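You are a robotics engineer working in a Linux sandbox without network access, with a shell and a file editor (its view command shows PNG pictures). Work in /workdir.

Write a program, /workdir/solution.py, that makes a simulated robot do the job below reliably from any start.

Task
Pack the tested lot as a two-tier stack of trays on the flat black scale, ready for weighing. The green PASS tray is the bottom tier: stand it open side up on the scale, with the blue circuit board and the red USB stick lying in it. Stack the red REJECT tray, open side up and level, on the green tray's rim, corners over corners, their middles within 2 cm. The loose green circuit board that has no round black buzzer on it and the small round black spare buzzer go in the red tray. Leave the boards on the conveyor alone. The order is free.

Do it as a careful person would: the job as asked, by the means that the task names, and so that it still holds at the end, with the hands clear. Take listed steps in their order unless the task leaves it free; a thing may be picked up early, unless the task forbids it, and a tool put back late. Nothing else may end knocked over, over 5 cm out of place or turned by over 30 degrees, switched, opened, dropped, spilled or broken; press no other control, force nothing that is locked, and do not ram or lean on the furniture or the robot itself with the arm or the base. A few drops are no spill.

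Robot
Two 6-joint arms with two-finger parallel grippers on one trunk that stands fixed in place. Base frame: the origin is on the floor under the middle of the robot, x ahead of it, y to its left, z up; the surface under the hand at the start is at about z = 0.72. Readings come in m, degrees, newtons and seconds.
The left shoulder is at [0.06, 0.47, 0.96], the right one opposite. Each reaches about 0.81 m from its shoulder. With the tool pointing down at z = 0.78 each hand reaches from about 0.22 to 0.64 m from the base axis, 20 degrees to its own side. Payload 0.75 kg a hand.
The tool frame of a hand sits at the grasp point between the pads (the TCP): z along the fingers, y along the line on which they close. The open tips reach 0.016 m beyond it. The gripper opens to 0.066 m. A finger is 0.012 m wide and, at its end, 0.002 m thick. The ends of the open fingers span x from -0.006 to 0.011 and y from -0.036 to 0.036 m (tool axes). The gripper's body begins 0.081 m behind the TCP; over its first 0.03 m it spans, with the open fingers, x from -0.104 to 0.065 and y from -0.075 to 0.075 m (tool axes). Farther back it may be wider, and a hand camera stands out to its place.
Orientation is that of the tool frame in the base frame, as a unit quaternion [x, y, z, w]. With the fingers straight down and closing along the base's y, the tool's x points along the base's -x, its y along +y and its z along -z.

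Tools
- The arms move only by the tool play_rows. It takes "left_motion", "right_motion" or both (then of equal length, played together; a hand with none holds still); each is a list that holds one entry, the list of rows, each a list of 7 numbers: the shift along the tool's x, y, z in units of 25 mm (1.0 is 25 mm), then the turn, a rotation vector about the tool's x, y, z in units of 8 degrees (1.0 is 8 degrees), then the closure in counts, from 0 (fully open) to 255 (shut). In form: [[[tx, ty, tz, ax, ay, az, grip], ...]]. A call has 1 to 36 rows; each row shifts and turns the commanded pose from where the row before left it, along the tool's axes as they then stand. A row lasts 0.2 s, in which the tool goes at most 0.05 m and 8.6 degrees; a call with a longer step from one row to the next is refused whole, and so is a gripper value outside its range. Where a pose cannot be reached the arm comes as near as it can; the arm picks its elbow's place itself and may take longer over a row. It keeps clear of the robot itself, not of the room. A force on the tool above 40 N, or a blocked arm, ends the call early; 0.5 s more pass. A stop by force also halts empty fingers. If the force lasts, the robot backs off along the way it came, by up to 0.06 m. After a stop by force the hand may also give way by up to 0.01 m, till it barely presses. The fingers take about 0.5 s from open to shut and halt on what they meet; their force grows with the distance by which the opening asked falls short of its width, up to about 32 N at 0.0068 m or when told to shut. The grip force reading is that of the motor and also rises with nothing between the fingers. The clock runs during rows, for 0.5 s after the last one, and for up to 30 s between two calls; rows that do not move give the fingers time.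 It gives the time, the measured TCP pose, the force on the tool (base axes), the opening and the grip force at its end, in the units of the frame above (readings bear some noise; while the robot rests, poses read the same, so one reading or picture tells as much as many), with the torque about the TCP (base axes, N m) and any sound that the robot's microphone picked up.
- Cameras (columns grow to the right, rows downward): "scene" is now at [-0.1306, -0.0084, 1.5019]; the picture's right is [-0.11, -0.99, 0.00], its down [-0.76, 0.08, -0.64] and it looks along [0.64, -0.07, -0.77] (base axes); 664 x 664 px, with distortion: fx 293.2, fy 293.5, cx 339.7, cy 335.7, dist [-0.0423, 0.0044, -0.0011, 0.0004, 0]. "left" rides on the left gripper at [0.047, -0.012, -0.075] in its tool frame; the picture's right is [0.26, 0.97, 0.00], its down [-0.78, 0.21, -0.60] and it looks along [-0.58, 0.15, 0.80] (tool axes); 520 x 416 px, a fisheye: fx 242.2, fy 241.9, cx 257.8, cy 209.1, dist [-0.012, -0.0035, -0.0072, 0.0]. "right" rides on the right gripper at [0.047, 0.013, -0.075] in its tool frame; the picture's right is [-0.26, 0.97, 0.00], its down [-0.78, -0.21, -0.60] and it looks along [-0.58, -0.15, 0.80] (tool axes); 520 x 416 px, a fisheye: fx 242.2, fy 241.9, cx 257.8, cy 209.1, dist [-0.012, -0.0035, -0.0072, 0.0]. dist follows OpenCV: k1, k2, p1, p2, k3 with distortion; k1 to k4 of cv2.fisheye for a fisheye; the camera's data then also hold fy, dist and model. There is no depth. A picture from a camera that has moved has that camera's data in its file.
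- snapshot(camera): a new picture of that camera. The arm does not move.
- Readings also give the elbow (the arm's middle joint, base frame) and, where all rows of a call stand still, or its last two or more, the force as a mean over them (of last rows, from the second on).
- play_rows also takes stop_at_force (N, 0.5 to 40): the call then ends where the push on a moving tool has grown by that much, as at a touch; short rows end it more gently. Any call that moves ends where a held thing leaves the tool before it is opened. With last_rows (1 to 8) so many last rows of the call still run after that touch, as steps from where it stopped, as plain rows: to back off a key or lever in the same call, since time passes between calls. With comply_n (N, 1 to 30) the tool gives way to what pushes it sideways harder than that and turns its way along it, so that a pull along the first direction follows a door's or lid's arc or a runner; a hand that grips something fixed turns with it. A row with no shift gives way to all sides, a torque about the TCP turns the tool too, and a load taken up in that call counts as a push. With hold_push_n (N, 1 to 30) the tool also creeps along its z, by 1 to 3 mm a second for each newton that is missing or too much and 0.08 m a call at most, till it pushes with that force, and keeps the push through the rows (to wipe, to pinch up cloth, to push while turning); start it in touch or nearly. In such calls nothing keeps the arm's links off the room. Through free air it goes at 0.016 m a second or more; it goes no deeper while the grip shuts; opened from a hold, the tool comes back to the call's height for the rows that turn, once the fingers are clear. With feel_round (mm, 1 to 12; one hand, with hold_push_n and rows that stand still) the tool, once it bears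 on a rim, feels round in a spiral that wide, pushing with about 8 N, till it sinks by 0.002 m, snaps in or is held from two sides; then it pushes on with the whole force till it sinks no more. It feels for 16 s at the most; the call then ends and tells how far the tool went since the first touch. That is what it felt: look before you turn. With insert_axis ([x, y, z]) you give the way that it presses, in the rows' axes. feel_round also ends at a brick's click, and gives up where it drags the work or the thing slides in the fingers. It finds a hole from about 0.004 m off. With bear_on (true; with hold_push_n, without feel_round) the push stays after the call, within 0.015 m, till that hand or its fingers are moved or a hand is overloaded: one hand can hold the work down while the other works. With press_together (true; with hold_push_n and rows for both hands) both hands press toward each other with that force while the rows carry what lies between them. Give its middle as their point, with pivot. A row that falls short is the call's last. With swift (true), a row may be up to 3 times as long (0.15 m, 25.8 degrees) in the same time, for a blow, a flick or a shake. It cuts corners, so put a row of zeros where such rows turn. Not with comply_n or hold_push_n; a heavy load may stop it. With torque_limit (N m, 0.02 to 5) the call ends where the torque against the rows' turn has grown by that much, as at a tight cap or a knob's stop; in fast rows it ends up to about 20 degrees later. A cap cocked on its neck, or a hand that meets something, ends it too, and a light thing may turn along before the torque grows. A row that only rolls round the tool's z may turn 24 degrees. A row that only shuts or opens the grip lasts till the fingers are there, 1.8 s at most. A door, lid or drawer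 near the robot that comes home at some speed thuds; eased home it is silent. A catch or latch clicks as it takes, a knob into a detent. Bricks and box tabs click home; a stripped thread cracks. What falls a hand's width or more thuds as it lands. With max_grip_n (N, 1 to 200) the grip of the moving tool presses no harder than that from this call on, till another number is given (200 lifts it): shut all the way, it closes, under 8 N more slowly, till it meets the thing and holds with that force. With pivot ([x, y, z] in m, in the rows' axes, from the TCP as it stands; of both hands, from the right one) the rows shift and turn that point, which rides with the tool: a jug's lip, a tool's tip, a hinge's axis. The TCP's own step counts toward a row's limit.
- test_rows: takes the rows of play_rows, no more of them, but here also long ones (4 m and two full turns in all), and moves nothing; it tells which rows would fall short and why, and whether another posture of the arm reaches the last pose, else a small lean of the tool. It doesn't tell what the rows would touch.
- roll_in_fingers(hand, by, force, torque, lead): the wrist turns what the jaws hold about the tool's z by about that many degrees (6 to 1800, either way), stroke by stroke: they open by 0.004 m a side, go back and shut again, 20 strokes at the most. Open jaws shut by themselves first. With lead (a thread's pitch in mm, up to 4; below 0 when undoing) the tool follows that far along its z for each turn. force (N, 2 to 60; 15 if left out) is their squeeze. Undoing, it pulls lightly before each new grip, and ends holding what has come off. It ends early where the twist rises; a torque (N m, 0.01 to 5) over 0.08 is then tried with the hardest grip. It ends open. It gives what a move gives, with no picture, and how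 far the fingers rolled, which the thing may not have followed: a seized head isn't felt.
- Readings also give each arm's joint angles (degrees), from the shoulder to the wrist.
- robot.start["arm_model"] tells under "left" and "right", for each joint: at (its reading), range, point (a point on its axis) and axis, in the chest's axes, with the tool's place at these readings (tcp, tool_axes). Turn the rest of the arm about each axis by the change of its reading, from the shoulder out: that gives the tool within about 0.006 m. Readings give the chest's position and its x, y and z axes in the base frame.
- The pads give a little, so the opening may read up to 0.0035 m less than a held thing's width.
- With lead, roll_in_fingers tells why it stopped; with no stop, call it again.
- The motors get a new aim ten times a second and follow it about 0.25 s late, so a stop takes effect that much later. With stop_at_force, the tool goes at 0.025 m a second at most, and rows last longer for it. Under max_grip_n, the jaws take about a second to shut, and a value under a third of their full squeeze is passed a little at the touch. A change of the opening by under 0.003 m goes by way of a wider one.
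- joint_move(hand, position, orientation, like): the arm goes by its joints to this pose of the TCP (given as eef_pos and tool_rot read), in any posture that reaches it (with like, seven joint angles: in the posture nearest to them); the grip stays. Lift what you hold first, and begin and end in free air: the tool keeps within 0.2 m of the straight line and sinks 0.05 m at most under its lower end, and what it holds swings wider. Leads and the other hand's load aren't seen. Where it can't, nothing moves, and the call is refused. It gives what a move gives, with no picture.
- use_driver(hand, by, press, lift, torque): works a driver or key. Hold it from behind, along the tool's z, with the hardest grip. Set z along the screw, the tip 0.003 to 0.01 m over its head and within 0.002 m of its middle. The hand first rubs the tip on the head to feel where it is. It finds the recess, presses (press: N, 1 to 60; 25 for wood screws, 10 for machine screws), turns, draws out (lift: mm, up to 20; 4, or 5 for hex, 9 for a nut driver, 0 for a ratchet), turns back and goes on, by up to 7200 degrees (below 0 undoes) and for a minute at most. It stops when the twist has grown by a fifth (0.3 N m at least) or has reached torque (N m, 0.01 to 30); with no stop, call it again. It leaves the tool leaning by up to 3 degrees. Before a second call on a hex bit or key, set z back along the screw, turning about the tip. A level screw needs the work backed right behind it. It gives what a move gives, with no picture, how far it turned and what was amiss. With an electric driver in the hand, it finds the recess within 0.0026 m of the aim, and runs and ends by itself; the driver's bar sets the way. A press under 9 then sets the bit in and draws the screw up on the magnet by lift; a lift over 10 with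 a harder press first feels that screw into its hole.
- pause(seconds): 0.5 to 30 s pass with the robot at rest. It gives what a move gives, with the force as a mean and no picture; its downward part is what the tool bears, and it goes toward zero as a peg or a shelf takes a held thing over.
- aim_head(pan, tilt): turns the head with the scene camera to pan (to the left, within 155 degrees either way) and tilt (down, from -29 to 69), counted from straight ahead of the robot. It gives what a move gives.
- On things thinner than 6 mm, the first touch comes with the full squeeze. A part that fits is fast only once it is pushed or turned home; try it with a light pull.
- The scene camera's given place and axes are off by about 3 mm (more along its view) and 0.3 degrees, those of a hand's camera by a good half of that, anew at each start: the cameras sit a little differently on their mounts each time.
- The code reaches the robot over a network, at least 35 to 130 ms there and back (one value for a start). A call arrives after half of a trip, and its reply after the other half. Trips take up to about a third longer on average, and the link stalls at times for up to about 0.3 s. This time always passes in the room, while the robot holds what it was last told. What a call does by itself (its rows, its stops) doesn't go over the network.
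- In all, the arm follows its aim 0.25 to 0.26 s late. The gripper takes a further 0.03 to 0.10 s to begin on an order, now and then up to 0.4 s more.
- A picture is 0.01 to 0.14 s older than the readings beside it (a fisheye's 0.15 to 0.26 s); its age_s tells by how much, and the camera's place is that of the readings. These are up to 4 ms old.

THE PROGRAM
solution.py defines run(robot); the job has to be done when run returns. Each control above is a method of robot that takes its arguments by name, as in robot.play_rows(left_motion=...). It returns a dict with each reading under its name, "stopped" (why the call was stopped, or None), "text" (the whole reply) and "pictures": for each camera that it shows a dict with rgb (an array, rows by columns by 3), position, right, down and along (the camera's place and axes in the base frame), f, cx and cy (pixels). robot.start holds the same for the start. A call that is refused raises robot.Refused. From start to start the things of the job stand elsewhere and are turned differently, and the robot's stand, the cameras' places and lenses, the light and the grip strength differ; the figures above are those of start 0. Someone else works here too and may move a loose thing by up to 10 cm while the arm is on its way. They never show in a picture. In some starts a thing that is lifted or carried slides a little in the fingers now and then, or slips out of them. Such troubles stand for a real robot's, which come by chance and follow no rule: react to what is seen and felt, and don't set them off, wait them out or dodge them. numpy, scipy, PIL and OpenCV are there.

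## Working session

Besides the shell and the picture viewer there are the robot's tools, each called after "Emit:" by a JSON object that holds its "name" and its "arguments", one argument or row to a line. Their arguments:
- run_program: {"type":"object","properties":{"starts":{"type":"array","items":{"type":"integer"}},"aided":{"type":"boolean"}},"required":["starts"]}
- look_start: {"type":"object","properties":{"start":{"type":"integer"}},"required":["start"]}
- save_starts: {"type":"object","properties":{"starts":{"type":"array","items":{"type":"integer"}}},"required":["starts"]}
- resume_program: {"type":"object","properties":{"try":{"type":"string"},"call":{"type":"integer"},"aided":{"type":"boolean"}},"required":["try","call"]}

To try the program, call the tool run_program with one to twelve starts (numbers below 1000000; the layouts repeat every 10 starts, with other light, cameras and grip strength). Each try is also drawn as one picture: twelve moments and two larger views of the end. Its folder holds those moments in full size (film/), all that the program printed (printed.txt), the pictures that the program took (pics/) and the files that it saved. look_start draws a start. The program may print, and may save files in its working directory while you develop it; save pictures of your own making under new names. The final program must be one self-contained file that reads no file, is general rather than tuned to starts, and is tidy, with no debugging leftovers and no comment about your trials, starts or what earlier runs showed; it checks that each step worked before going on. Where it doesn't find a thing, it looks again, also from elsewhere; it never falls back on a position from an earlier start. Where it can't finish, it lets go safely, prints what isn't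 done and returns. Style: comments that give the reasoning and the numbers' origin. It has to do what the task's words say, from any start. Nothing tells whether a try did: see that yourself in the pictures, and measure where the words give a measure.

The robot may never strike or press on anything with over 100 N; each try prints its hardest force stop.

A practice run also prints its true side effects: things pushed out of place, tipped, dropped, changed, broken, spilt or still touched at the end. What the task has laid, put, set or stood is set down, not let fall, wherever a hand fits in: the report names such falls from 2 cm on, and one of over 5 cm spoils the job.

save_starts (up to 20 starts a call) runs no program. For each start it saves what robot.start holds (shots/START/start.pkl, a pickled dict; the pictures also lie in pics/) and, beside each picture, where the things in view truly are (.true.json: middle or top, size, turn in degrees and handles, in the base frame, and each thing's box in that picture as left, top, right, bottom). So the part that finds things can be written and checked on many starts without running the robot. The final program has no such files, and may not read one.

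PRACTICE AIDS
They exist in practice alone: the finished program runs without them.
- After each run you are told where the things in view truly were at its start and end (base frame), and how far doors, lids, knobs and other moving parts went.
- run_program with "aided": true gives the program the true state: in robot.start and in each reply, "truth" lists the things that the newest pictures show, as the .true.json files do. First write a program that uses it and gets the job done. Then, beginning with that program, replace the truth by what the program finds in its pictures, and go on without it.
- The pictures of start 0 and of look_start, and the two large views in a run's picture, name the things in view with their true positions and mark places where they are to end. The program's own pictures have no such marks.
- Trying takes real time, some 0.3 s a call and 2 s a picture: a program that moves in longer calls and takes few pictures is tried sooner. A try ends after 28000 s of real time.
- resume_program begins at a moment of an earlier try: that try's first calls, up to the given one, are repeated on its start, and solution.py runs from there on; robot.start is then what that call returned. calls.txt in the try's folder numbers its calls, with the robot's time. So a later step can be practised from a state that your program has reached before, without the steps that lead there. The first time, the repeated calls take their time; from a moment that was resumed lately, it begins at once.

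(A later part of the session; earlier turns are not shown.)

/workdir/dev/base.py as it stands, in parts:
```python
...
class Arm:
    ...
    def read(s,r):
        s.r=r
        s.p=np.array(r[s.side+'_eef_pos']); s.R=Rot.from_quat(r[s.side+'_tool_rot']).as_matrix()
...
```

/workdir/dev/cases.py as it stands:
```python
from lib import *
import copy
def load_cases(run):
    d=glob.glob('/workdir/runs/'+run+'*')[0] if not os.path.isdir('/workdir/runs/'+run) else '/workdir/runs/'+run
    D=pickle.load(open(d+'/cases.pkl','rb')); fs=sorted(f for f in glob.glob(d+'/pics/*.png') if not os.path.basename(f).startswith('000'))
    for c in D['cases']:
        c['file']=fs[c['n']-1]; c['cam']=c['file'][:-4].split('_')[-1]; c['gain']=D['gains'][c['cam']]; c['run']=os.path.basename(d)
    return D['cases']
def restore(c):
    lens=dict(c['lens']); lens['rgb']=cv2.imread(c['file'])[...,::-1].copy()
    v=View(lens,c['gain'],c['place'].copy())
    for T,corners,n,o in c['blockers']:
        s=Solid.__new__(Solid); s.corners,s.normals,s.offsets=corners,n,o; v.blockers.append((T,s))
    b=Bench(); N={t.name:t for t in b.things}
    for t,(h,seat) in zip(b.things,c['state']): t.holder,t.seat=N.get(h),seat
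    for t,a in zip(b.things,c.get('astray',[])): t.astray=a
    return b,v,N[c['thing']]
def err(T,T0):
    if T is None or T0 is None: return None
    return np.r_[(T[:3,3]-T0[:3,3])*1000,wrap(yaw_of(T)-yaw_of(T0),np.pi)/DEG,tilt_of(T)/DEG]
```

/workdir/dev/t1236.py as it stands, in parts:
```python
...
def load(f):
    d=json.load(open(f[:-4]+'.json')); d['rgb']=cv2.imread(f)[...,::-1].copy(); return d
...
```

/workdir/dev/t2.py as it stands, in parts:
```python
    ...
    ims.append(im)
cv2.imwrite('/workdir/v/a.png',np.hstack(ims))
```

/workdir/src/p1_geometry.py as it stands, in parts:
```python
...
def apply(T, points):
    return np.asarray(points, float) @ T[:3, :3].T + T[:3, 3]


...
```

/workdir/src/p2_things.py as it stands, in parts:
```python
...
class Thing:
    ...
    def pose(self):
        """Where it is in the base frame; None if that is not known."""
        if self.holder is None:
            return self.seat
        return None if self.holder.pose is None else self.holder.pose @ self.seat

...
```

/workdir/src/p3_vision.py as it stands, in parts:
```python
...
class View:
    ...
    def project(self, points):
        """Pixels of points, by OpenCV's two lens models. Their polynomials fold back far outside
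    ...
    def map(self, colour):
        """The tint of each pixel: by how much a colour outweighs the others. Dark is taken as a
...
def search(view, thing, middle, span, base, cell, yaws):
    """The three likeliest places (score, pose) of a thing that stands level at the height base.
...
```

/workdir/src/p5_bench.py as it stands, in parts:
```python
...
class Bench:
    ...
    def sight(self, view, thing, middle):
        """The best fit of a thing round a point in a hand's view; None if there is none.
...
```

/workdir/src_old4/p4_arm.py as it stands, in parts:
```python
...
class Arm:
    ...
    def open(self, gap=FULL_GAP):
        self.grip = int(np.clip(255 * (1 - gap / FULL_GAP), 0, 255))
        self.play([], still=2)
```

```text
truly, at the end (base frame, m): pass tray middle [0.418, 0.048, 0.755], turned -91.0 degrees; kitchen scale pan top [0.428, 0.056, 0.738], turned -90.0 degrees; pass tray top [0.418, 0.048, 0.741], turned -91.0 degrees; reject tray middle [0.417, 0.047, 0.79], turned 89.0 degrees; circuit board without a buzzer middle [0.418, 0.034, 0.783], turned 178.0 degrees; reject tray top [0.417, 0.047, 0.776], turned 89.0 degrees; spare buzzer middle [0.442, 0.095, 0.782], turned 161.0 degrees; station selector middle [0.6, 0.455, 0.784], turned to 60.0 degrees (shut 0.0, open 120.0); green start button middle [0.6, 0.39, 0.779], slid to -0.0 (shut 0.0, open 0.005); speed dial middle [0.6, 0.525, 0.784], turned to 60.0 degrees (shut 0.0, open 120.0); black stop button middle [0.6, 0.33, 0.779], slid to -0.0 (shut 0.0, open 0.005); direction switch middle [0.6, 0.595, 0.784], turned to 90.0 degrees (shut 0.0, open 90.0)
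truly, parts that move: black stop button slides from 0 (shut) to 5 (open) mm: -0 at the start, -0 to -0 on the way, -0 at the end; green start button slides from 0 (shut) to 5 (open) mm: -0 at the start, -0 to -0 on the way, -0 at the end; kitchen scale tare button slides from 0 (shut) to 2 (open) mm: -0 at the start, -0 to -0 on the way, -0 at the end; station selector turns from 0 (shut) to 120 (open) degrees: 60 at the start, 60 to 60 on the way, 60 at the end; red emergency stop slides from 0 (shut) to 8 (open) mm: 0 at the start, 0 to 0 on the way, 0 at the end; speed dial turns from 0 (shut) to 120 (open) degrees: 60 at the start, 60 to 60 on the way, 60 at the end; direction switch turns from 0 (shut) to 90 (open) degrees: 90 at the start, 90 to 90 on the way, 90 at the end; main switch turns from 0 (shut) to 90 (open) degrees: 90 at the start, 90 to 90 on the way, 90 at the end
Trying again, as the USB stick is not where it was seen.

start 82: the program ran to its end; ended at 621 s after 289 calls; force stops 0; side effects: none; picture: runs/021_start82/film.png
truly, at the start (base frame, m): pass tray middle [0.294, 0.134, 0.737], turned -89.0 degrees; kitchen scale pan top [0.378, -0.082, 0.738], turned -90.0 degrees; circuit board middle [0.457, 0.101, 0.727], turned 148.0 degrees; pass tray top [0.294, 0.134, 0.723], turned -89.0 degrees; usb stick middle [0.575, -0.283, 0.724], turned -105.0 degrees; reject tray middle [0.365, -0.406, 0.737], turned -90.0 degrees; circuit board without a buzzer middle [0.407, 0.346, 0.726], turned -90.0 degrees; reject tray top [0.365, -0.406, 0.723], turned -90.0 degrees; kitchen scale tare button middle [0.274, -0.137, 0.739], slid to -0.0 (shut 0.0, open 0.002); kitchen scale middle [0.36, -0.082, 0.729],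 turned -90.0 degrees; black stop button middle [0.55, 0.28, 0.779], slid to -0.0 (shut 0.0, open 0.005); green start button middle [0.55, 0.34, 0.779], slid to -0.0 (shut 0.0, open 0.005); number five board carrier middle [0.58, -0.032, 0.733], turned 0.0 degrees; red emergency stop middle [0.645, 0.285, 0.799], slid to 0.0 (shut 0.0, open 0.008); station selector middle [0.55, 0.405, 0.784], turned to 60.0 degrees (shut 0.0, open 120.0); left switch lead middle [0.724, 0.217, 0.853]
truly, at the end (base frame, m): pass tray middle [0.371, -0.083, 0.755], turned -90.0 degrees; kitchen scale pan top [0.378, -0.082, 0.738], turned -90.0 degrees; pass tray top [0.371, -0.083, 0.741], turned -90.0 degrees; reject tray middle [0.37, -0.085, 0.79], turned 89.0 degrees; circuit board without a buzzer middle [0.368, -0.1, 0.783], turned 179.0 degrees; reject tray top [0.37, -0.085, 0.776], turned 89.0 degrees; spare buzzer middle [0.335, -0.035, 0.782], turned 112.0 degrees; station selector middle [0.55, 0.405, 0.784], turned to 60.0 degrees (shut 0.0, open 120.0); speed dial middle [0.55, 0.475, 0.784], turned to 60.0 degrees (shut 0.0, open 120.0); green start button middle [0.55, 0.34, 0.779], slid to -0.0 (shut 0.0, open 0.005); direction switch middle [0.55, 0.545, 0.784], turned to 90.0 degrees (shut 0.0, open 90.0); kitchen scale tare button middle [0.274, -0.137, 0.739], slid to -0.0 (shut 0.0, open 0.002); black stop button middle [0.55, 0.28, 0.779], slid to -0.0 (shut 0.0, open 0.005); kitchen scale middle [0.36, -0.082, 0.729], turned -90.0 degrees; red emergency stop middle [0.645, 0.285, 0.799], slid to 0.0 (shut 0.0, open 0.008); blue spot switch middle [0.645, 0.615, 0.784], turned to 90.0 degrees (shut 0.0, open 90.0)
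truly, parts that move: kitchen scale tare button slides from 0 (shut) to 2 (open) mm: -0 at the start, -0 to -0 on the way, -0 at the end; black stop button slides from 0 (shut) to 5 (open) mm: -0 at the start, -0 to -0 on the way, -0 at the end; green start button slides from 0 (shut) to 5 (open) mm: -0 at the start, -0 to -0 on the way, -0 at the end; red emergency stop slides from 0 (shut) to 8 (open) mm: 0 at the start, 0 to 0 on the way, 0 at the end; station selector turns from 0 (shut) to 120 (open) degrees: 60 at the start, 60 to 60 on the way, 60 at the end; speed dial turns from 0 (shut) to 120 (open) degrees: 60 at the start, 60 to 60 on the way, 60 at the end; direction switch turns from 0 (shut) to 90 (open) degrees: 90 at the start, 90 to 90 on the way, 90 at the end; main switch turns from 0 (shut) to 90 (open) degrees: 90 at the start, 90 to 90 on the way, 90 at the end
Trying again, as a move was stopped in row 11 (left hand): the held thing left the tool; the commanded pose is now the measured one.
Trying again, as a move was stopped in row 10 (left hand): the held thing left the tool; the commanded pose is now the measured one.

start 83: the program ran to its end; ended at 414 s after 222 calls; force stops 0; side effects: none; picture: runs/021_start83/film.png
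truly, at the start (base frame, m): pass tray middle [0.294, 0.219, 0.737], turned 76.0 degrees; kitchen scale pan top [0.378, 0.023, 0.738], turned -90.0 degrees; circuit board middle [0.45, 0.228, 0.727], turned 155.0 degrees; pass tray top [0.294, 0.219, 0.723], turned 76.0 degrees; usb stick middle [0.375, -0.301, 0.724], turned 65.0 degrees; reject tray middle [0.3, -0.158, 0.737], turned -90.0 degrees; circuit board without a buzzer middle [0.392, 0.421, 0.726], turned -134.0 degrees; reject tray top [0.3, -0.158, 0.723], turned -90.0 degrees; spare buzzer middle [0.562, -0.117, 0.725], turned 47.0 degrees; black stop button middle [0.55, 0.28, 0.779], slid to -0.0 (shut 0.0, open 0.005); kitchen scale tare button middle [0.274, -0.032, 0.739], slid to -0.0 (shut 0.0, open 0.002); green start button middle [0.55, 0.34, 0.779], slid to -0.0 (shut 0.0, open 0.005); kitchen scale middle [0.36, 0.023, 0.729], turned -90.0 degrees; red emergency stop middle [0.645, 0.285, 0.799], slid to 0.0 (shut 0.0, open 0.008); station selector middle [0.55, 0.405, 0.784], turned to 60.0 degrees (shut 0.0, open 120.0); left switch lead middle [0.724, 0.217, 0.853]
truly, at the end (base frame, m): pass tray middle [0.377, 0.027, 0.755], turned 92.0 degrees; kitchen scale pan top [0.378, 0.023, 0.738], turned -90.0 degrees; pass tray top [0.377, 0.027, 0.741], turned 92.0 degrees; usb stick middle [0.373, -0.017, 0.746], turned 3.0 degrees; reject tray middle [0.377, 0.027, 0.79], turned -88.0 degrees; circuit board without a buzzer middle [0.374, 0.04, 0.783], turned -179.0 degrees; reject tray top [0.377, 0.027, 0.776], turned -88.0 degrees; spare buzzer middle [0.408, -0.019, 0.782], turned -12.0 degrees; station selector middle [0.55, 0.405, 0.784], turned to 60.0 degrees (shut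 0.0, open 120.0); speed dial middle [0.55, 0.475, 0.784], turned to 60.0 degrees (shut 0.0, open 120.0); direction switch middle [0.55, 0.545, 0.784], turned to 90.0 degrees (shut 0.0, open 90.0); green start button middle [0.55, 0.34, 0.779], slid to -0.0 (shut 0.0, open 0.005); black stop button middle [0.55, 0.28, 0.779], slid to -0.0 (shut 0.0, open 0.005); red emergency stop middle [0.645, 0.285, 0.799], slid to 0.0 (shut 0.0, open 0.008); kitchen scale tare button middle [0.274, -0.032, 0.739], slid to -0.0 (shut 0.0, open 0.002); blue spot switch middle [0.645, 0.615, 0.784], turned to 90.0 degrees (shut 0.0, open 90.0)
truly, parts that move: black stop button slides from 0 (shut) to 5 (open) mm: -0 at the start, -0 to -0 on the way, -0 at the end; kitchen scale tare button slides from 0 (shut) to 2 (open) mm: -0 at the start, -0 to -0 on the way, -0 at the end; green start button slides from 0 (shut) to 5 (open) mm: -0 at the start, -0 to -0 on the way, -0 at the end; red emergency stop slides from 0 (shut) to 8 (open) mm: 0 at the start, 0 to 0 on the way, 0 at the end; station selector turns from 0 (shut) to 120 (open) degrees: 60 at the start, 60 to 60 on the way, 60 at the end; speed dial turns from 0 (shut) to 120 (open) degrees: 60 at the start, 60 to 60 on the way, 60 at the end; direction switch turns from 0 (shut) to 90 (open) degrees: 90 at the start, 90 to 90 on the way, 90 at the end; main switch turns from 0 (shut) to 90 (open) degrees: 90 at the start, 90 to 90 on the way, 90 at the end

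start 84: the program ran to its end; ended at 499 s after 245 calls; force stops 0; side effects: none; picture: runs/021_start84/film.png
truly, at the start (base frame, m): pass tray middle [0.38, 0.154, 0.737], turned -90.0 degrees; kitchen scale pan top [0.428, -0.046, 0.738], turned -90.0 degrees; circuit board middle [0.495, 0.171, 0.727], turned 0.0 degrees; pass tray top [0.38, 0.154, 0.723], turned -90.0 degrees; usb stick middle [0.571, -0.342, 0.724], turned 155.0 degrees; reject tray middle [0.36, -0.314, 0.737], turned -90.0 degrees; circuit board without a buzzer middle [0.414, 0.321, 0.726], turned 144.0 degrees; reject tray top [0.36, -0.314, 0.723], turned -90.0 degrees; spare buzzer middle [0.55, -0.109, 0.725], turned -87.0 degrees; kitchen scale tare button middle [0.324, -0.101, 0.739], slid to -0.0 (shut 0.0, open 0.002); black stop button middle [0.6, 0.33, 0.779], slid to -0.0 (shut 0.0, open 0.005); kitchen scale middle [0.41, -0.046, 0.729], turned -90.0 degrees; green start button middle [0.6, 0.39, 0.779], slid to -0.0 (shut 0.0, open 0.005); red emergency stop middle [0.695, 0.335, 0.799], slid to 0.0 (shut 0.0, open 0.008); station selector middle [0.6, 0.455, 0.784], turned to 60.0 degrees (shut 0.0, open 120.0); number five board carrier middle [0.63, 0.004, 0.733], turned 0.0 degrees
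truly, at the end (base frame, m): pass tray middle [0.422, -0.049, 0.755], turned -90.0 degrees; kitchen scale pan top [0.428, -0.046, 0.738], turned -90.0 degrees; pass tray top [0.422, -0.049, 0.741], turned -90.0 degrees; reject tray middle [0.422, -0.049, 0.79], turned -90.0 degrees; circuit board without a buzzer middle [0.422, -0.039, 0.783], turned -1.0 degrees; reject tray top [0.422, -0.049, 0.776], turned -90.0 degrees; spare buzzer middle [0.451, -0.098, 0.782], turned -177.0 degrees; kitchen scale tare button middle [0.324, -0.101, 0.739], slid to -0.0 (shut 0.0, open 0.002); station selector middle [0.6, 0.455, 0.784], turned to 60.0 degrees (shut 0.0, open 120.0); green start button middle [0.6, 0.39, 0.779], slid to -0.0 (shut 0.0, open 0.005); speed dial middle [0.6, 0.525, 0.784], turned to 60.0 degrees (shut 0.0, open 120.0); black stop button middle [0.6, 0.33, 0.779], slid to -0.0 (shut 0.0, open 0.005); direction switch middle [0.6, 0.595, 0.784], turned to 90.0 degrees (shut 0.0, open 90.0); kitchen scale middle [0.41, -0.046, 0.729], turned -90.0 degrees
truly, parts that move: kitchen scale tare button slides from 0 (shut) to 2 (open) mm: -0 at the start, -0 to -0 on the way, -0 at the end; black stop button slides from 0 (shut) to 5 (open) mm: -0 at the start, -0 to -0 on the way, -0 at the end; green start button slides from 0 (shut) to 5 (open) mm: -0 at the start, -0 to -0 on the way, -0 at the end; red emergency stop slides from 0 (shut) to 8 (open) mm: 0 at the start, 0 to 0 on the way, 0 at the end; station selector turns from 0 (shut) to 120 (open) degrees: 60 at the start, 60 to 60 on the way, 60 at the end; speed dial turns from 0 (shut) to 120 (open) degrees: 60 at the start, 60 to 60 on the way, 60 at the end; direction switch turns from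 0 (shut) to 90 (open) degrees: 90 at the start, 90 to 90 on the way, 90 at the end; right near clamp jaw slides from 0 (shut) to 60 (open) mm: 0.3 at the start, 0.3 to 0.3 on the way, 0.3 at the end
Trying again, as a move was stopped in row 19 (left hand): the held thing left the tool; the commanded pose is now the measured one.

start 85: the program ran to its end; ended at 431 s after 221 calls; force stops 0; side effects: none; picture: runs/021_start85/film.png
truly, at the start (base frame, m): pass tray middle [0.304, 0.098, 0.737], turned -175.0 degrees; kitchen scale pan top [0.378, -0.09, 0.738], turned -90.0 degrees; circuit board middle [0.526, 0.157, 0.727], turned 90.0 degrees; pass tray top [0.304, 0.098, 0.723], turned -175.0 degrees; usb stick middle [0.496, -0.336, 0.724], turned -40.0 degrees; reject tray middle [0.331, -0.336, 0.737], turned -90.0 degrees; circuit board without a buzzer middle [0.305, 0.235, 0.726], turned -52.0 degrees; reject tray top [0.331, -0.336, 0.723], turned -90.0 degrees; spare buzzer middle [0.45, -0.24, 0.725], turned 177.0 degrees; right switch lead middle [0.724, -0.233, 0.853]; kitchen scale tare button middle [0.274, -0.145, 0.739], slid to -0.0 (shut 0.0, open 0.002); kitchen scale middle [0.36, -0.09, 0.729], turned -90.0 degrees; right fibre loop middle [0.74, -0.29, 0.829]; right cylinder cable middle [0.732, -0.191, 0.851]; right second amplifier lead middle [0.742, -0.384, 0.822]; number five board carrier middle [0.58, -0.04, 0.733], turned 0.0 degrees
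truly, at the end (base frame, m): pass tray middle [0.37, -0.083, 0.755], turned 90.0 degrees; kitchen scale pan top [0.378, -0.09, 0.738], turned -90.0 degrees; pass tray top [0.37, -0.083, 0.741], turned 90.0 degrees; reject tray middle [0.37, -0.083, 0.79], turned -90.0 degrees; circuit board without a buzzer middle [0.372, -0.077, 0.783], turned 0.0 degrees; reject tray top [0.37, -0.083, 0.776], turned -90.0 degrees; spare buzzer middle [0.341, -0.133, 0.782], turned 176.0 degrees; station selector middle [0.55, 0.455, 0.784], turned to 60.0 degrees (shut 0.0, open 120.0); green start button middle [0.55, 0.39, 0.779], slid to -0.0 (shut 0.0, open 0.005); speed dial middle [0.55, 0.525, 0.784], turned to 60.0 degrees (shut 0.0, open 120.0); kitchen scale tare button middle [0.274, -0.145, 0.739], slid to -0.0 (shut 0.0, open 0.002); black stop button middle [0.55, 0.33, 0.779], slid to -0.0 (shut 0.0, open 0.005); direction switch middle [0.55, 0.595, 0.784], turned to 90.0 degrees (shut 0.0, open 90.0); kitchen scale middle [0.36, -0.09, 0.729], turned -90.0 degrees; main switch middle [0.55, 0.665, 0.784], turned to 90.0 degrees (shut 0.0, open 90.0); red emergency stop middle [0.645, 0.335, 0.799], slid to 0.0 (shut 0.0, open 0.008)
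truly, parts that move: kitchen scale tare button slides from 0 (shut) to 2 (open) mm: -0 at the start, -0 to -0 on the way, -0 at the end; station selector turns from 0 (shut) to 120 (open) degrees: 60 at the start, 60 to 60 on the way, 60 at the end; green start button slides from 0 (shut) to 5 (open) mm: -0 at the start, -0 to -0 on the way, -0 at the end; speed dial turns from 0 (shut) to 120 (open) degrees: 60 at the start, 60 to 60 on the way, 60 at the end; black stop button slides from 0 (shut) to 5 (open) mm: -0 at the start, -0 to -0 on the way, -0 at the end; direction switch turns from 0 (shut) to 90 (open) degrees: 90 at the start, 90 to 90 on the way, 90 at the end; main switch turns from 0 (shut) to 90 (open) degrees: 90 at the start, 90 to 90 on the way, 90 at the end; right near clamp jaw slides from 0 (shut) to 60 (open) mm: 0.3 at the start, 0.3 to 0.3 on the way, 0.3 at the end

start 86: the program ran to its end; ended at 556 s after 262 calls; force stops 0; side effects: buzzer tipped; picture: runs/021_start86/film.png
truly, at the start (base frame, m): pass tray middle [0.383, 0.231, 0.737], turned 100.0 degrees; kitchen scale pan top [0.428, 0.041, 0.738], turned -90.0 degrees; circuit board middle [0.546, 0.221, 0.727], turned 145.0 degrees; pass tray top [0.383, 0.231, 0.723], turned 100.0 degrees; usb stick middle [0.52, -0.351, 0.724], turned -8.0 degrees; reject tray middle [0.377, -0.272, 0.737], turned -90.0 degrees; circuit board without a buzzer middle [0.473, 0.396, 0.726], turned -7.0 degrees; reject tray top [0.377, -0.272, 0.723], turned -90.0 degrees; spare buzzer middle [0.526, -0.144, 0.725], turned 100.0 degrees; kitchen scale tare button middle [0.324, -0.014, 0.739], slid to -0.0 (shut 0.0, open 0.002); kitchen scale middle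 [0.41, 0.041, 0.729], turned -90.0 degrees; black stop button middle [0.6, 0.33, 0.779], slid to -0.0 (shut 0.0, open 0.005); number five board carrier middle [0.63, 0.091, 0.733], turned 0.0 degrees; green start button middle [0.6, 0.39, 0.779], slid to -0.0 (shut 0.0, open 0.005)
truly, at the end (base frame, m): pass tray middle [0.422, 0.036, 0.755], turned 91.0 degrees; kitchen scale pan top [0.428, 0.041, 0.738], turned -90.0 degrees; pass tray top [0.422, 0.036, 0.741], turned 91.0 degrees; usb stick middle [0.429, -0.008, 0.746], turned 0.0 degrees; reject tray middle [0.423, 0.038, 0.79], turned 91.0 degrees; circuit board without a buzzer middle [0.423, 0.022, 0.783], turned 1.0 degrees; reject tray top [0.423, 0.038, 0.776], turned 91.0 degrees; spare buzzer middle [0.45, 0.078, 0.783], turned -73.0 degrees; station selector middle [0.6, 0.455, 0.784], turned to 60.0 degrees (shut 0.0, open 120.0); green start button middle [0.6, 0.39, 0.779], slid to -0.0 (shut 0.0, open 0.005); speed dial middle [0.6, 0.525, 0.784], turned to 60.0 degrees (shut 0.0, open 120.0); black stop button middle [0.6, 0.33, 0.779], slid to -0.0 (shut 0.0, open 0.005); direction switch middle [0.6, 0.595, 0.784], turned to 90.0 degrees (shut 0.0, open 90.0); kitchen scale tare button middle [0.324, -0.014, 0.739], slid to -0.0 (shut 0.0, open 0.002); red emergency stop middle [0.695, 0.335, 0.799], slid to 0.0 (shut 0.0, open 0.008)
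truly, parts that move: kitchen scale tare button slides from 0 (shut) to 2 (open) mm: -0 at the start, -0 to -0 on the way, -0 at the end; black stop button slides from 0 (shut) to 5 (open) mm: -0 at the start, -0 to -0 on the way, -0 at the end; green start button slides from 0 (shut) to 5 (open) mm: -0 at the start, -0 to -0 on the way, -0 at the end; station selector turns from 0 (shut) to 120 (open) degrees: 60 at the start, 60 to 60 on the way, 60 at the end; speed dial turns from 0 (shut) to 120 (open) degrees: 60 at the start, 60 to 60 on the way, 60 at the end; direction switch turns from 0 (shut) to 90 (open) degrees: 90 at the start, 90 to 90 on the way, 90 at the end; main switch turns from 0 (shut) to 90 (open) degrees: 90 at the start, 90 to 90 on the way, 90 at the end; red emergency stop slides from 0 (shut) to 8 (open) mm: 0 at the start, 0 to 0 on the way, 0 at the end
Trying again, as a move was stopped in row 12 (right hand): the held thing left the tool; the commanded pose is now the measured one.

start 87: the program ran to its end; ended at 458 s after 239 calls; force stops 0; side effects: none; picture: runs/021_start87/film.png
truly, at the start (base frame, m): pass tray middle [0.363, 0.213, 0.737], turned -174.0 degrees; kitchen scale pan top [0.378, -0.116, 0.738], turned -90.0 degrees; circuit board middle [0.468, 0.099, 0.727], turned 90.0 degrees; pass tray top [0.363, 0.213, 0.723], turned -174.0 degrees; usb stick middle [0.514, -0.249, 0.724], turned -29.0 degrees; reject tray middle [0.346, -0.367, 0.737], turned -90.0 degrees; circuit board without a buzzer middle [0.368, 0.357, 0.726], turned 174.0 degrees; reject tray top [0.346, -0.367, 0.723], turned -90.0 degrees; spare buzzer middle [0.462, -0.26, 0.725], turned 29.0 degrees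; kitchen scale middle [0.36, -0.116, 0.729], turned -90.0 degrees; black stop button middle [0.55, 0.28, 0.779], slid to -0.0 (shut 0.0, open 0.005); kitchen scale tare button middle [0.274, -0.171, 0.739], slid to -0.0 (shut 0.0, open 0.002); green start button middle [0.55, 0.34, 0.779], slid to -0.0 (shut 0.0, open 0.005); red emergency stop middle [0.645, 0.285, 0.799], slid to 0.0 (shut 0.0, open 0.008); right switch lead middle [0.724, -0.283, 0.853]; right cylinder cable middle [0.732, -0.241, 0.851]
truly, at the end (base frame, m): pass tray middle [0.367, -0.118, 0.755], turned 89.0 degrees; kitchen scale pan top [0.378, -0.116, 0.738], turned -90.0 degrees; pass tray top [0.367, -0.118, 0.741], turned 89.0 degrees; reject tray middle [0.368, -0.118, 0.79], turned 89.0 degrees; circuit board without a buzzer middle [0.373, -0.139, 0.783], turned 179.0 degrees; reject tray top [0.368, -0.118, 0.776], turned 89.0 degrees; spare buzzer middle [0.396, -0.07, 0.782], turned -150.0 degrees; kitchen scale tare button middle [0.274, -0.171, 0.739], slid to -0.0 (shut 0.0, open 0.002); station selector middle [0.55, 0.405, 0.784], turned to 60.0 degrees (shut 0.0, open 120.0); speed dial middle [0.55, 0.475, 0.784], turned to 60.0 degrees (shut 0.0, open 120.0); green start button middle [0.55, 0.34, 0.779], slid to -0.0 (shut 0.0, open 0.005); direction switch middle [0.55, 0.545, 0.784], turned to 90.0 degrees (shut 0.0, open 90.0); black stop button middle [0.55, 0.28, 0.779], slid to -0.0 (shut 0.0, open 0.005); kitchen scale middle [0.36, -0.116, 0.729], turned -90.0 degrees; red emergency stop middle [0.645, 0.285, 0.799], slid to 0.0 (shut 0.0, open 0.008); blue spot switch middle [0.645, 0.615, 0.784], turned to 90.0 degrees (shut 0.0, open 90.0)
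truly, parts that move: black stop button slides from 0 (shut) to 5 (open) mm: -0 at the start, -0 to -0 on the way, -0 at the end; kitchen scale tare button slides from 0 (shut) to 2 (open) mm: -0 at the start, -0 to -0 on the way, -0 at the end; green start button slides from 0 (shut) to 5 (open) mm: -0 at the start, -0 to -0 on the way, -0 at the end; red emergency stop slides from 0 (shut) to 8 (open) mm: 0 at the start, 0 to 0 on the way, 0 at the end; station selector turns from 0 (shut) to 120 (open) degrees: 60 at the start, 60 to 60 on the way, 60 at the end; speed dial turns from 0 (shut) to 120 (open) degrees: 60 at the start, 60 to 60 on the way, 60 at the end; direction switch turns from 0 (shut) to 90 (open) degrees: 90 at the start, 90 to 90 on the way, 90 at the end; right near clamp jaw slides from 0 (shut) to 60 (open) mm: 0.3 at the start, 0.3 to 0.3 on the way, 0.3 at the end

start 88: the program ran to its end; ended at 445 s after 216 calls; force stops 0; side effects: none; picture: runs/021_start88/film.png
truly, at the start (base frame, m): pass tray middle [0.298, 0.158, 0.737], turned 100.0 degrees; kitchen scale pan top [0.407, -0.05, 0.738], turned -90.0 degrees; circuit board middle [0.483, 0.155, 0.727], turned 113.0 degrees; pass tray top [0.298, 0.158, 0.723], turned 100.0 degrees; usb stick middle [0.465, -0.292, 0.724], turned -174.0 degrees; reject tray middle [0.299, -0.365, 0.737], turned -90.0 degrees; circuit board without a buzzer middle [0.455, 0.359, 0.726], turned -85.0 degrees; reject tray top [0.299, -0.365, 0.723], turned -90.0 degrees; spare buzzer middle [0.537, -0.135, 0.725], turned 171.0 degrees; kitchen scale middle [0.389, -0.05, 0.729], turned -90.0 degrees; kitchen scale tare button middle [0.303, -0.105, 0.739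], slid to -0.0 (shut 0.0, open 0.002); number five board carrier middle [0.609, 0.0, 0.733], turned 0.0 degrees; right cylinder cable middle [0.732, -0.241, 0.851]; right amplifier lead middle [0.736, -0.107, 0.814]; black stop button middle [0.55, 0.28, 0.779], slid to -0.0 (shut 0.0, open 0.005); right switch lead middle [0.724, -0.283, 0.853]
truly, at the end (base frame, m): pass tray middle [0.392, -0.051, 0.755], turned 89.0 degrees; kitchen scale pan top [0.407, -0.05, 0.738], turned -90.0 degrees; pass tray top [0.392, -0.051, 0.741], turned 89.0 degrees; reject tray middle [0.392, -0.051, 0.79], turned 90.0 degrees; circuit board without a buzzer middle [0.392, -0.061, 0.783], turned 180.0 degrees; reject tray top [0.392, -0.051, 0.776], turned 90.0 degrees; spare buzzer middle [0.416, -0.001, 0.782], turned -97.0 degrees; speed dial middle [0.55, 0.475, 0.784], turned to 60.0 degrees (shut 0.0, open 120.0); station selector middle [0.55, 0.405, 0.784], turned to 60.0 degrees (shut 0.0, open 120.0); direction switch middle [0.55, 0.545, 0.784], turned to 90.0 degrees (shut 0.0, open 90.0); green start button middle [0.55, 0.34, 0.779], slid to -0.0 (shut 0.0, open 0.005); black stop button middle [0.55, 0.28, 0.779], slid to -0.0 (shut 0.0, open 0.005); kitchen scale tare button middle [0.303, -0.105, 0.739], slid to -0.0 (shut 0.0, open 0.002); red emergency stop middle [0.645, 0.285, 0.799], slid to 0.0 (shut 0.0, open 0.008); kitchen scale middle [0.389, -0.05, 0.729], turned -90.0 degrees; blue spot switch middle [0.645, 0.615, 0.784], turned to 90.0 degrees (shut 0.0, open 90.0)
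truly, parts that move: kitchen scale tare button slides from 0 (shut) to 2 (open) mm: -0 at the start, -0 to -0 on the way, -0 at the end; black stop button slides from 0 (shut) to 5 (open) mm: -0 at the start, -0 to -0 on the way, -0 at the end; station selector turns from 0 (shut) to 120 (open) degrees: 60 at the start, 60 to 60 on the way, 60 at the end; speed dial turns from 0 (shut) to 120 (open) degrees: 60 at the start, 60 to 60 on the way, 60 at the end; green start button slides from 0 (shut) to 5 (open) mm: -0 at the start, -0 to -0 on the way, -0 at the end; direction switch turns from 0 (shut) to 90 (open) degrees: 90 at the start, 90 to 90 on the way, 90 at the end; main switch turns from 0 (shut) to 90 (open) degrees: 90 at the start, 90 to 90 on the way, 90 at the end; red emergency stop slides from 0 (shut) to 8 (open) mm: 0 at the start, 0 to 0 on the way, 0 at the end

start 89: the program ran to its end; ended at 424 s after 221 calls; force stops 0; side effects: none; picture: runs/021_start89/film.png
truly, at the start (base frame, m): pass tray middle [0.347, 0.221, 0.737], turned -107.0 degrees; kitchen scale pan top [0.395, 0.0, 0.738], turned -90.0 degrees; circuit board middle [0.597, 0.196, 0.727], turned -130.0 degrees; pass tray top [0.347, 0.221, 0.723], turned -107.0 degrees; usb stick middle [0.568, -0.347, 0.724], turned 168.0 degrees; reject tray middle [0.36, -0.296, 0.737], turned -90.0 degrees; circuit board without a buzzer middle [0.477, 0.331, 0.726], turned 7.0 degrees; reject tray top [0.36, -0.296, 0.723], turned -90.0 degrees; spare buzzer middle [0.401, -0.111, 0.725], turned 0.0 degrees; black stop button middle [0.6, 0.33, 0.779], slid to -0.0 (shut 0.0, open 0.005); green start button middle [0.6, 0.39, 0.779], slid to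 -0.0 (shut 0.0, open 0.005); kitchen scale tare button middle [0.291, -0.055, 0.739], slid to -0.0 (shut 0.0, open 0.002); red emergency stop middle [0.695, 0.335, 0.799], slid to 0.0 (shut 0.0, open 0.008); station selector middle [0.6, 0.455, 0.784], turned to 60.0 degrees (shut 0.0, open 120.0); kitchen scale middle [0.377, 0.0, 0.729], turned -90.0 degrees; number five board carrier middle [0.597, 0.05, 0.733], turned 0.0 degrees
truly, at the end (base frame, m): pass tray middle [0.386, -0.002, 0.755], turned -91.0 degrees; kitchen scale pan top [0.395, 0.0, 0.738], turned -90.0 degrees; pass tray top [0.386, -0.002, 0.741], turned -91.0 degrees; reject tray middle [0.386, -0.002, 0.79], turned -90.0 degrees; circuit board without a buzzer middle [0.387, 0.006, 0.783], turned -1.0 degrees; reject tray top [0.386, -0.002, 0.776], turned -90.0 degrees; spare buzzer middle [0.357, -0.051, 0.782], turned -30.0 degrees; station selector middle [0.6, 0.455, 0.784], turned to 60.0 degrees (shut 0.0, open 120.0); green start button middle [0.6, 0.39, 0.779], slid to -0.0 (shut 0.0, open 0.005); speed dial middle [0.6, 0.525, 0.784], turned to 60.0 degrees (shut 0.0, open 120.0); black stop button middle [0.6, 0.33, 0.779], slid to -0.0 (shut 0.0, open 0.005); direction switch middle [0.6, 0.595, 0.784], turned to 90.0 degrees (shut 0.0, open 90.0); kitchen scale tare button middle [0.291, -0.055, 0.739], slid to -0.0 (shut 0.0, open 0.002); red emergency stop middle [0.695, 0.335, 0.799], slid to 0.0 (shut 0.0, open 0.008)
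truly, parts that move: black stop button slides from 0 (shut) to 5 (open) mm: -0 at the start, -0 to -0 on the way, -0 at the end; green start button slides from 0 (shut) to 5 (open) mm: -0 at the start, -0 to -0 on the way, -0 at the end; kitchen scale tare button slides from 0 (shut) to 2 (open) mm: -0 at the start, -0 to -0 on the way, -0 at the end; red emergency stop slides from 0 (shut) to 8 (open) mm: 0 at the start, 0 to 0 on the way, 0 at the end; station selector turns from 0 (shut) to 120 (open) degrees: 60 at the start, 60 to 60 on the way, 60 at the end; speed dial turns from 0 (shut) to 120 (open) degrees: 60 at the start, 60 to 60 on the way, 60 at the end; direction switch turns from 0 (shut) to 90 (open) degrees: 90 at the start, 90 to 90 on the way, 90 at the end; main switch turns from 0 (shut) to 90 (open) degrees: 90 at the start, 90 to 90 on the way, 90 at the end
```

```bash
cd /workdir && python3 - <<'E'
import glob,re,collections
n=0
for f in sorted(glob.glob('runs/*/log.txt')):
    r=f.split('/')[1]
    if r[:3] in('014','015','017','018'): continue
    L=open(f).read().split('\n'); n+=1; cur=None; ev=[]
    for i,l in enumerate(L):
        m=re.search(r'picked (.*) gap',l)
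        if m: cur=m.group(1); pk=int(l[1:l.index(']')])
        if 'STOPPED' in l and 'left the tool' in l: ev.append((cur,int(l[1:l.index(']')])-pk,re.search(r'row (\d+)',l).group(1)))
    if ev:
        end=[l for l in L if 'END' in l][0]
        print(r,ev,re.findall(r'\| ([a-zA-Z ]+) \[[^]]*\] tilt (\d\d+)',end))
print(n)
E
sed -n 1,24p runs/021_start86/log.txt | cut -c1-190
```

```text
009_start33 [('buzzer', 8, '3')] [('buzzer', '90')]
009_start36 [('blue board', 1, '18')] []
011_start43 [('green tray', 1, '9')] []
011_start52 [('red tray', 3, '11')] []
011_start56 [('green board', 1, '35')] []
011_start59 [('green board', 1, '24')] []
021_start82 [('green board', 1, '11'), ('green board', 1, '10')] []
021_start84 [('green board', 1, '19')] []
021_start86 [('red tray', 3, '12')] [('buzzer', '90')]
58
[6] survey scale[3 0 0 0] green tray[ 5  3  0 -1] red tray[ 7 -4  0 -1] blue board[-2  3  0 -1] green board[-3  2  0  0] USB stick[ 1 -2  0  0] buzzer[  7   0   0 -10]
[6] PLAN buzzer right lean -14 [ 2.4  4.2 17. ] spot [-50. -27.]
[9] see right red tray True  0.90 1.00 [0.6 0.6] err [ 6.6 -3.7  0.  -0.6  0. ] shift [11.5 -7.5  4.6] [-2.6 -1.  -1.9]
[13] see right buzzer True  0.36 1.00 [2.3 2.2] err [ 10.3  -6.7   0.3 -10.    0. ]
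[15] TRUE MOVE spare buzzer [-44. -67.   0.] tilt 0
[15]   refit buzzer 0.00 0 [-2.  3.  0.  0.  0.  0.] err None
[19] see right buzzer True  0.17 1.00 [2.8 2.9] err [  9.6  -7.    0.1 -11.    0. ]
[19] PLAN buzzer right lean -14 [ 4.2 -2.4 17. ] spot [-50.  27.]
[23] see right buzzer True  0.29 1.00 [2.3 2.4] err [ 11.8  -0.7  -0.5 -11.    0. ]
[25]   refit buzzer 1.00 24 [-0.6 -0.5  1.1  0.5 -0.2 -0. ] err [ 11.2  -1.2   0.6 -11.    0.5]
[34] touch right over 1.6 hand-goal [-0.6 -0.6  3.9 -0.4  0.6 -0.1] deficits [ 1.  -2.2 -0.7 -1.8 -1.7  0.2  2.6]
[35] picked buzzer gap 11.8
[37]   refit buzzer 0.57 4 [-2.5 -0.6  0.2 -0.  -0.   0. ] err [  9.5  -2.3   1.5 -11.5   0.3]
[37]   refit red tray 1.00 23 [ 4.6  1.7  1.2  0.2 -0.2 -0.7] err [11.2 -2.   1.2 -1.3  0.3]
[47] touch right over 1.2 hand-goal [ 2.   1.   1.7  0.2 -0.5  0. ] deficits [-0.2 -0.3 -0.5 -0.8  0.   2.1  4.4]
[53] see right red tray True  0.98 1.00 [0.6 0.7] err [11.2 -2.   0.  -1.3  0. ] shift [ 8.9 -8.   2.2] [-3.2  0.7 -2.2]
[53] see right buzzer True  0.79 1.00 [2.7 2.5] err [  8.7  -2.9  -4.9 -12.3   0. ]
[53] LAID buzzer red tray seat [-49.5  24.4   3.    0.    0. ] true [ 48. -23.   4.  11.] tilt 0
[56] survey scale[2 0 0 0] green tray[5 3 0 0] red tray[ 6 -4  0  0] blue board[-2  3  0 -1] green board[-3  2  0  0] USB stick[ 1 -2  0  0]
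[56] PLAN green tray left lean -0 [-1.  58.5 29. ] spot [12.  0.]
[59] see left green tray True  0.91 1.00 [0.7 0.7] err [ 4.9  2.6  0.  -0.5  0. ] shift [5.4 1.7 0.4] [-2.4  0.4 -0.1]
[64]   refit green tray 0.96 80 [ 3.8  0.1 -0.8 -2.4 -0.2 -0.9] err [ 8.7  2.7 -0.8 -1.3  2.4]
[68] picked green tray gap 2.1
[70]   refit green tray 1.00 27 [ 3.  -1.2  1.3 -0.6 -0.3 -0.6] err [ 5.9  2.9  3.7 -0.4  1. ]
```

```bash
cd /workdir && grep -n -A45 "PLAN red tray" runs/021_start86/log.txt | cut -c1-190 | grep -v "  refit" | head -50; ls runs/021_start86/pics/*.png | xargs -n1 basename | sed 's/.png//' | tr '\n' ' '
```

```text
56:[162] PLAN red tray right lean -0 [-78.5  -1.   29. ] spot [0. 0.]
57-[165] see right red tray True  0.91 1.00 [0.6 0.7] err [ 6.6 -3.5  0.  -0.4  0. ] shift [ 4.5 -8.9  1.7] [-3.   0.9 -1.4]
58-[165] see right buzzer True  0.81 1.00 [2.6 2.5] err [  4.7  -4.5  -4.2 -11.4   0. ]
60-[173] picked red tray gap 2.1
61-[175] see left green tray True  0.90 1.00 [0.5 0.9] err [ 6.9 -0.1  0.  -0.4  0. ] shift [8.9 1.1 0.8] [-2.6  0.7 -0.6]
62-[175] see left blue board True  0.74 0.99 [1.5 2.1] err [ 7.   0.   1.6 -0.2  0. ]
63-[175] see left USB stick True  0.95 1.00 [2.8 2.8] err [-0.3 -1.3 -1.2  0.5  0. ]
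64-[176] STOPPED stopped in row 12 (right hand): the held thing left the tool; the commanded pose is now the measured one
65-[176] TROUBLE a move was stopped in row 12 (right hand): the held thing left the tool; the commanded pose is now the measured one
66-[183] survey scale[4 1 0 1] green tray*[7 0 0 0] red tray[15 47  0  0] green board[-3  2  0  0]
67-[186] SOUGHT red tray None [ 1.8 -1.4 -0.1  0.1  0.8] true tilt 0 z [0.72, 0.755]
68:[186] PLAN red tray right lean -0 [78.5  1.  29. ] spot [0. 0.]
69-[189] see right red tray True ASTRAY 0.99 1.00 [0.6 0.7] err [-0.9 -7.9 -0.3 -0.2  0. ] shift [ 4.5 -8.9  1.7] [-3.   0.9 -1.4]
71-[198] picked red tray gap 2.1
72-[200] see left green tray True  0.92 1.00 [0.5 0.9] err [ 6.8 -0.2  0.  -0.3  0. ] shift [8.1 0.4 1.4] [-2.5  0.5 -0.5]
73-[200] see left blue board True  0.73 0.99 [1.5 2.2] err [ 7.  -0.   2.3  0.1  0. ]
74-[200] see left USB stick True  0.92 1.00 [2.8 2.8] err [-0.1 -1.6 -1.5  0.5  0. ]
76-[203]    stack off [ 3.3  2.4 18.2 -0.6  0.  -0.5] true [ 3.  2. 16. -1.  0.] 2
78-[205]    stack off [-0.8  1.2 17.1  0.2  0.   0. ] true [-1.  1. 16.  0.  0.] 1
80-[207]    stack off [-0.  -1.7  7.9 -0.4  0.   0.1] true [ 0. -2.  7.  0.  0.] 1
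81-[215] touch right over -0.2 hand-goal [ 0.7  1.8  1.   0.4 -0.2 -0.1] deficits [-0.9  0.6  0.1  1.4  1.6  2.8  4.7]
83-[216]    stack off [ 0.4  1.3  1.2  0.4 -0.1 -0. ] true [0. 1. 1. 0. 0.] 1
85-[221]    stack off [ 0.2  1.6 -0.7 -0.2  0.   0. ] true [0. 2. 0. 0. 0.] 0
86-[221] STACKED [ 1.6 -0.2 35.   0.   0. ] true [ 2. -0. 35.  0.] tilt 0
88-[223] stands True [0]
89-[223] survey scale[4 1 0 1] green tray*[5 1 0 0] red tray*[6 0 0 0] green board[-3  2  0  0]
90-[223] PLAN green board left lean 7 [ 5.6 24.2 21.8] spot [13.1  0. ]
91-[225] see left red tray True  0.95 1.00 [0.5 0.6] err [ 5.5  0.3  0.  -0.2  0. ] shift [ 1.  -0.9 -0.5] [-1.9  1.5 -0.7]
92-[225] see left buzzer True  0.82 0.96 [2.7 2.8] err [  5.3   1.3   0.4 -18.2   0. ]
93-[228] see left green board True  0.30 0.65 [1.7 1.6] err [-5.4  1.5 -2.6 -1.   0. ]
95-[239] touch left over 1.8 hand-goal [ 1.3 -1.2  1.8 -0.  -0.2  0.1] deficits [ 0.3  0.7 -0.1  0.3 -0.4  0.4  2.8]
96-[240] picked green board gap 4.5
99-[255] touch left over -3.9 hand-goal [ 1.1 -2.3 -3.9 -0.6 -0.3  0.3] deficits [-1.   1.8  1.7  1.6  2.4  1.9  2.7  3.8  5.3  7.6]
100-[260] see left red tray True  0.95 1.00 [0.5 0.6] err [-0.3  1.   0.  -0.5  0. ] shift [-3.1 -0.1 -2.1] [-1.6  1.6 -0.8]
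101-[260] see left green board True  0.69 1.00 [1.4 1.7] err [ 0.6  1.8 -1.3 -0.5  0. ]
102-[260] see left buzzer True  0.63 1.00 [3.  2.8] err [  0.6   1.9   0.5 -16.5   0. ]
103-[260] LAID green board red tray seat [15.1  0.8  3.   0.1  0. ] true [-16.    0.3   4.    0. ] tilt 0
105-[262] stands True [0]
106-[262] survey scale[4 1 0 1] green tray*[10  0  0  0] red tray*[5 0 0 0]
107-[262] END cpu 113 t 556.3 | buzzer [ 39.5 -27.7   2.   16. ] tilt 90 | green tray [ 12.  -5.  18. -89.] tilt 0 | USB stick [-44.1  -6.2   4.   89. ] tilt 0 | blue board [21.  -0.4  4.   
000_left 000_right 000_scene 007_scene 011_right 016_right 018_right 023_right 029_right 031_right 046_right 065_right 069_scene 073_left 079_left 086_left 104_scene 107_right 110_right 112_right 126_right 144_right 146_scene 149_left 154_left 156_left 169_left 187_left 190_scene 193_right 198_right 204_left 213_scene 215_right 220_right 225_right 232_left 235_left 237_left 239_left 249_left 254_left 256_scene 258_left 261_left 263_left 276_left 295_left 297_scene 
```

```bash
cd /workdir/dev && cat > t4.py <<'E'
from cases import *
ims=[]
for run in ('021_start86','009_start33','017_start60','017_start62','017_start63','017_start68','017_start69','018_start62','018_start63'):
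    try: C=load_cases(run)
    except Exception as e: print(run,e); continue
    seen=set(); k=0
    for c in C:
        if c['cam']=='scene' or c['thing']!='buzzer' or c['n'] in seen: continue
        tilt=c.get('tilt',{}).get('buzzer')
        if not tilt and not (run=='021_start86'): continue
        seen.add(c['n']); b,v,t=restore(c)
        if t.pose is None: continue
        f=b.sight(v,t,t.pose[:3,3]) if c['kind']=='spot' else None
        T=f.pose if f else (c['args'][0] if c['kind']=='refit' else t.pose)
        p=apply(T,(0,0,.005)); uv=v.project(p[None])[0]; d=np.linalg.norm(p-v.place[:3,3])
        r=int(242*0.013/d)
        im=cv2.getRectSubPix(np.ascontiguousarray(v.lens['rgb'][...,::-1]),(2*r,2*r),tuple(map(float,uv)))
        im=cv2.resize(im,(150,150),interpolation=cv2.INTER_CUBIC); im=np.uint8(255*(im/255.)**0.55)
        cv2.putText(im,'%s/%s t%s d%d'%(run[-2:],c['call'],tilt,d*1000),(2,12),0,0.4,(0,255,255),1); ims.append(im)
print(len(ims)); ims=ims[:50]
while len(ims)%10: ims.append(ims[0]*0)
cv2.imwrite('/workdir/v/a.png',np.vstack([np.hstack(ims[i:i+10]) for i in range(0,len(ims),10)]))
E
python3 t4.py; cat drop.py; python3 - <<'E'
import json
for t in json.load(open('/workdir/shots/0/pics/000_scene.true.json'))['things']:
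    if 'buzzer' in t['name']: print(t)
E
```

```text
48

# ======== dev: injected drops ========
_carry=Job.carry; _DROP={}
def _dcarry(self,plan,end):
    if _DROP.get('job') is not self:
        _DROP.clear(); _DROP['job']=self; _DROP['rng']=np.random.default_rng(int(abs(self.robot.start['pictures']['scene']['f'])*1000))
    rng=_DROP['rng']
    if plan.thing.name not in _DROP:
        _DROP[plan.thing.name]=1
        path=way(self.bench,plan,plan.held,end,plan.arm.q)
        want=rng.uniform(0.0,0.19)
        k=next((i for i,T in enumerate(path) if i>2 and apart(T@inv(plan.grip),end)<want),len(path)-1)
        plan.arm.trace(path[:k+1]); plan.arm.set_gap(plan.arm.gap+0.012); plan.arm.move(raised(plan.arm.hand,.015)); plan.arm.set_gap(0)
        if plan.arm.gap<plan.thing.thickness[0]: raise Trouble('INJECTED %s %.0f mm before its place'%(plan.thing.name,apart(plan.held,end)*1000))
    return _carry(self,plan,end)
Job.carry=_dcarry
{'name': 'circuit board without a buzzer', 'centre': [0.337, 0.368, 0.726], 'size': [0.062, 0.094, 0.012], 'yaw': -82.0, 'tilt': 0, 'foot_top_z': [0.72, 0.732], 'box': [185, 380, 209, 411]}
{'name': 'spare buzzer', 'centre': [0.612, -0.239, 0.725], 'size': [0.013, 0.013, 0.01], 'yaw': -11.0, 'tilt': 0, 'foot_top_z': [0.72, 0.73]}
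```

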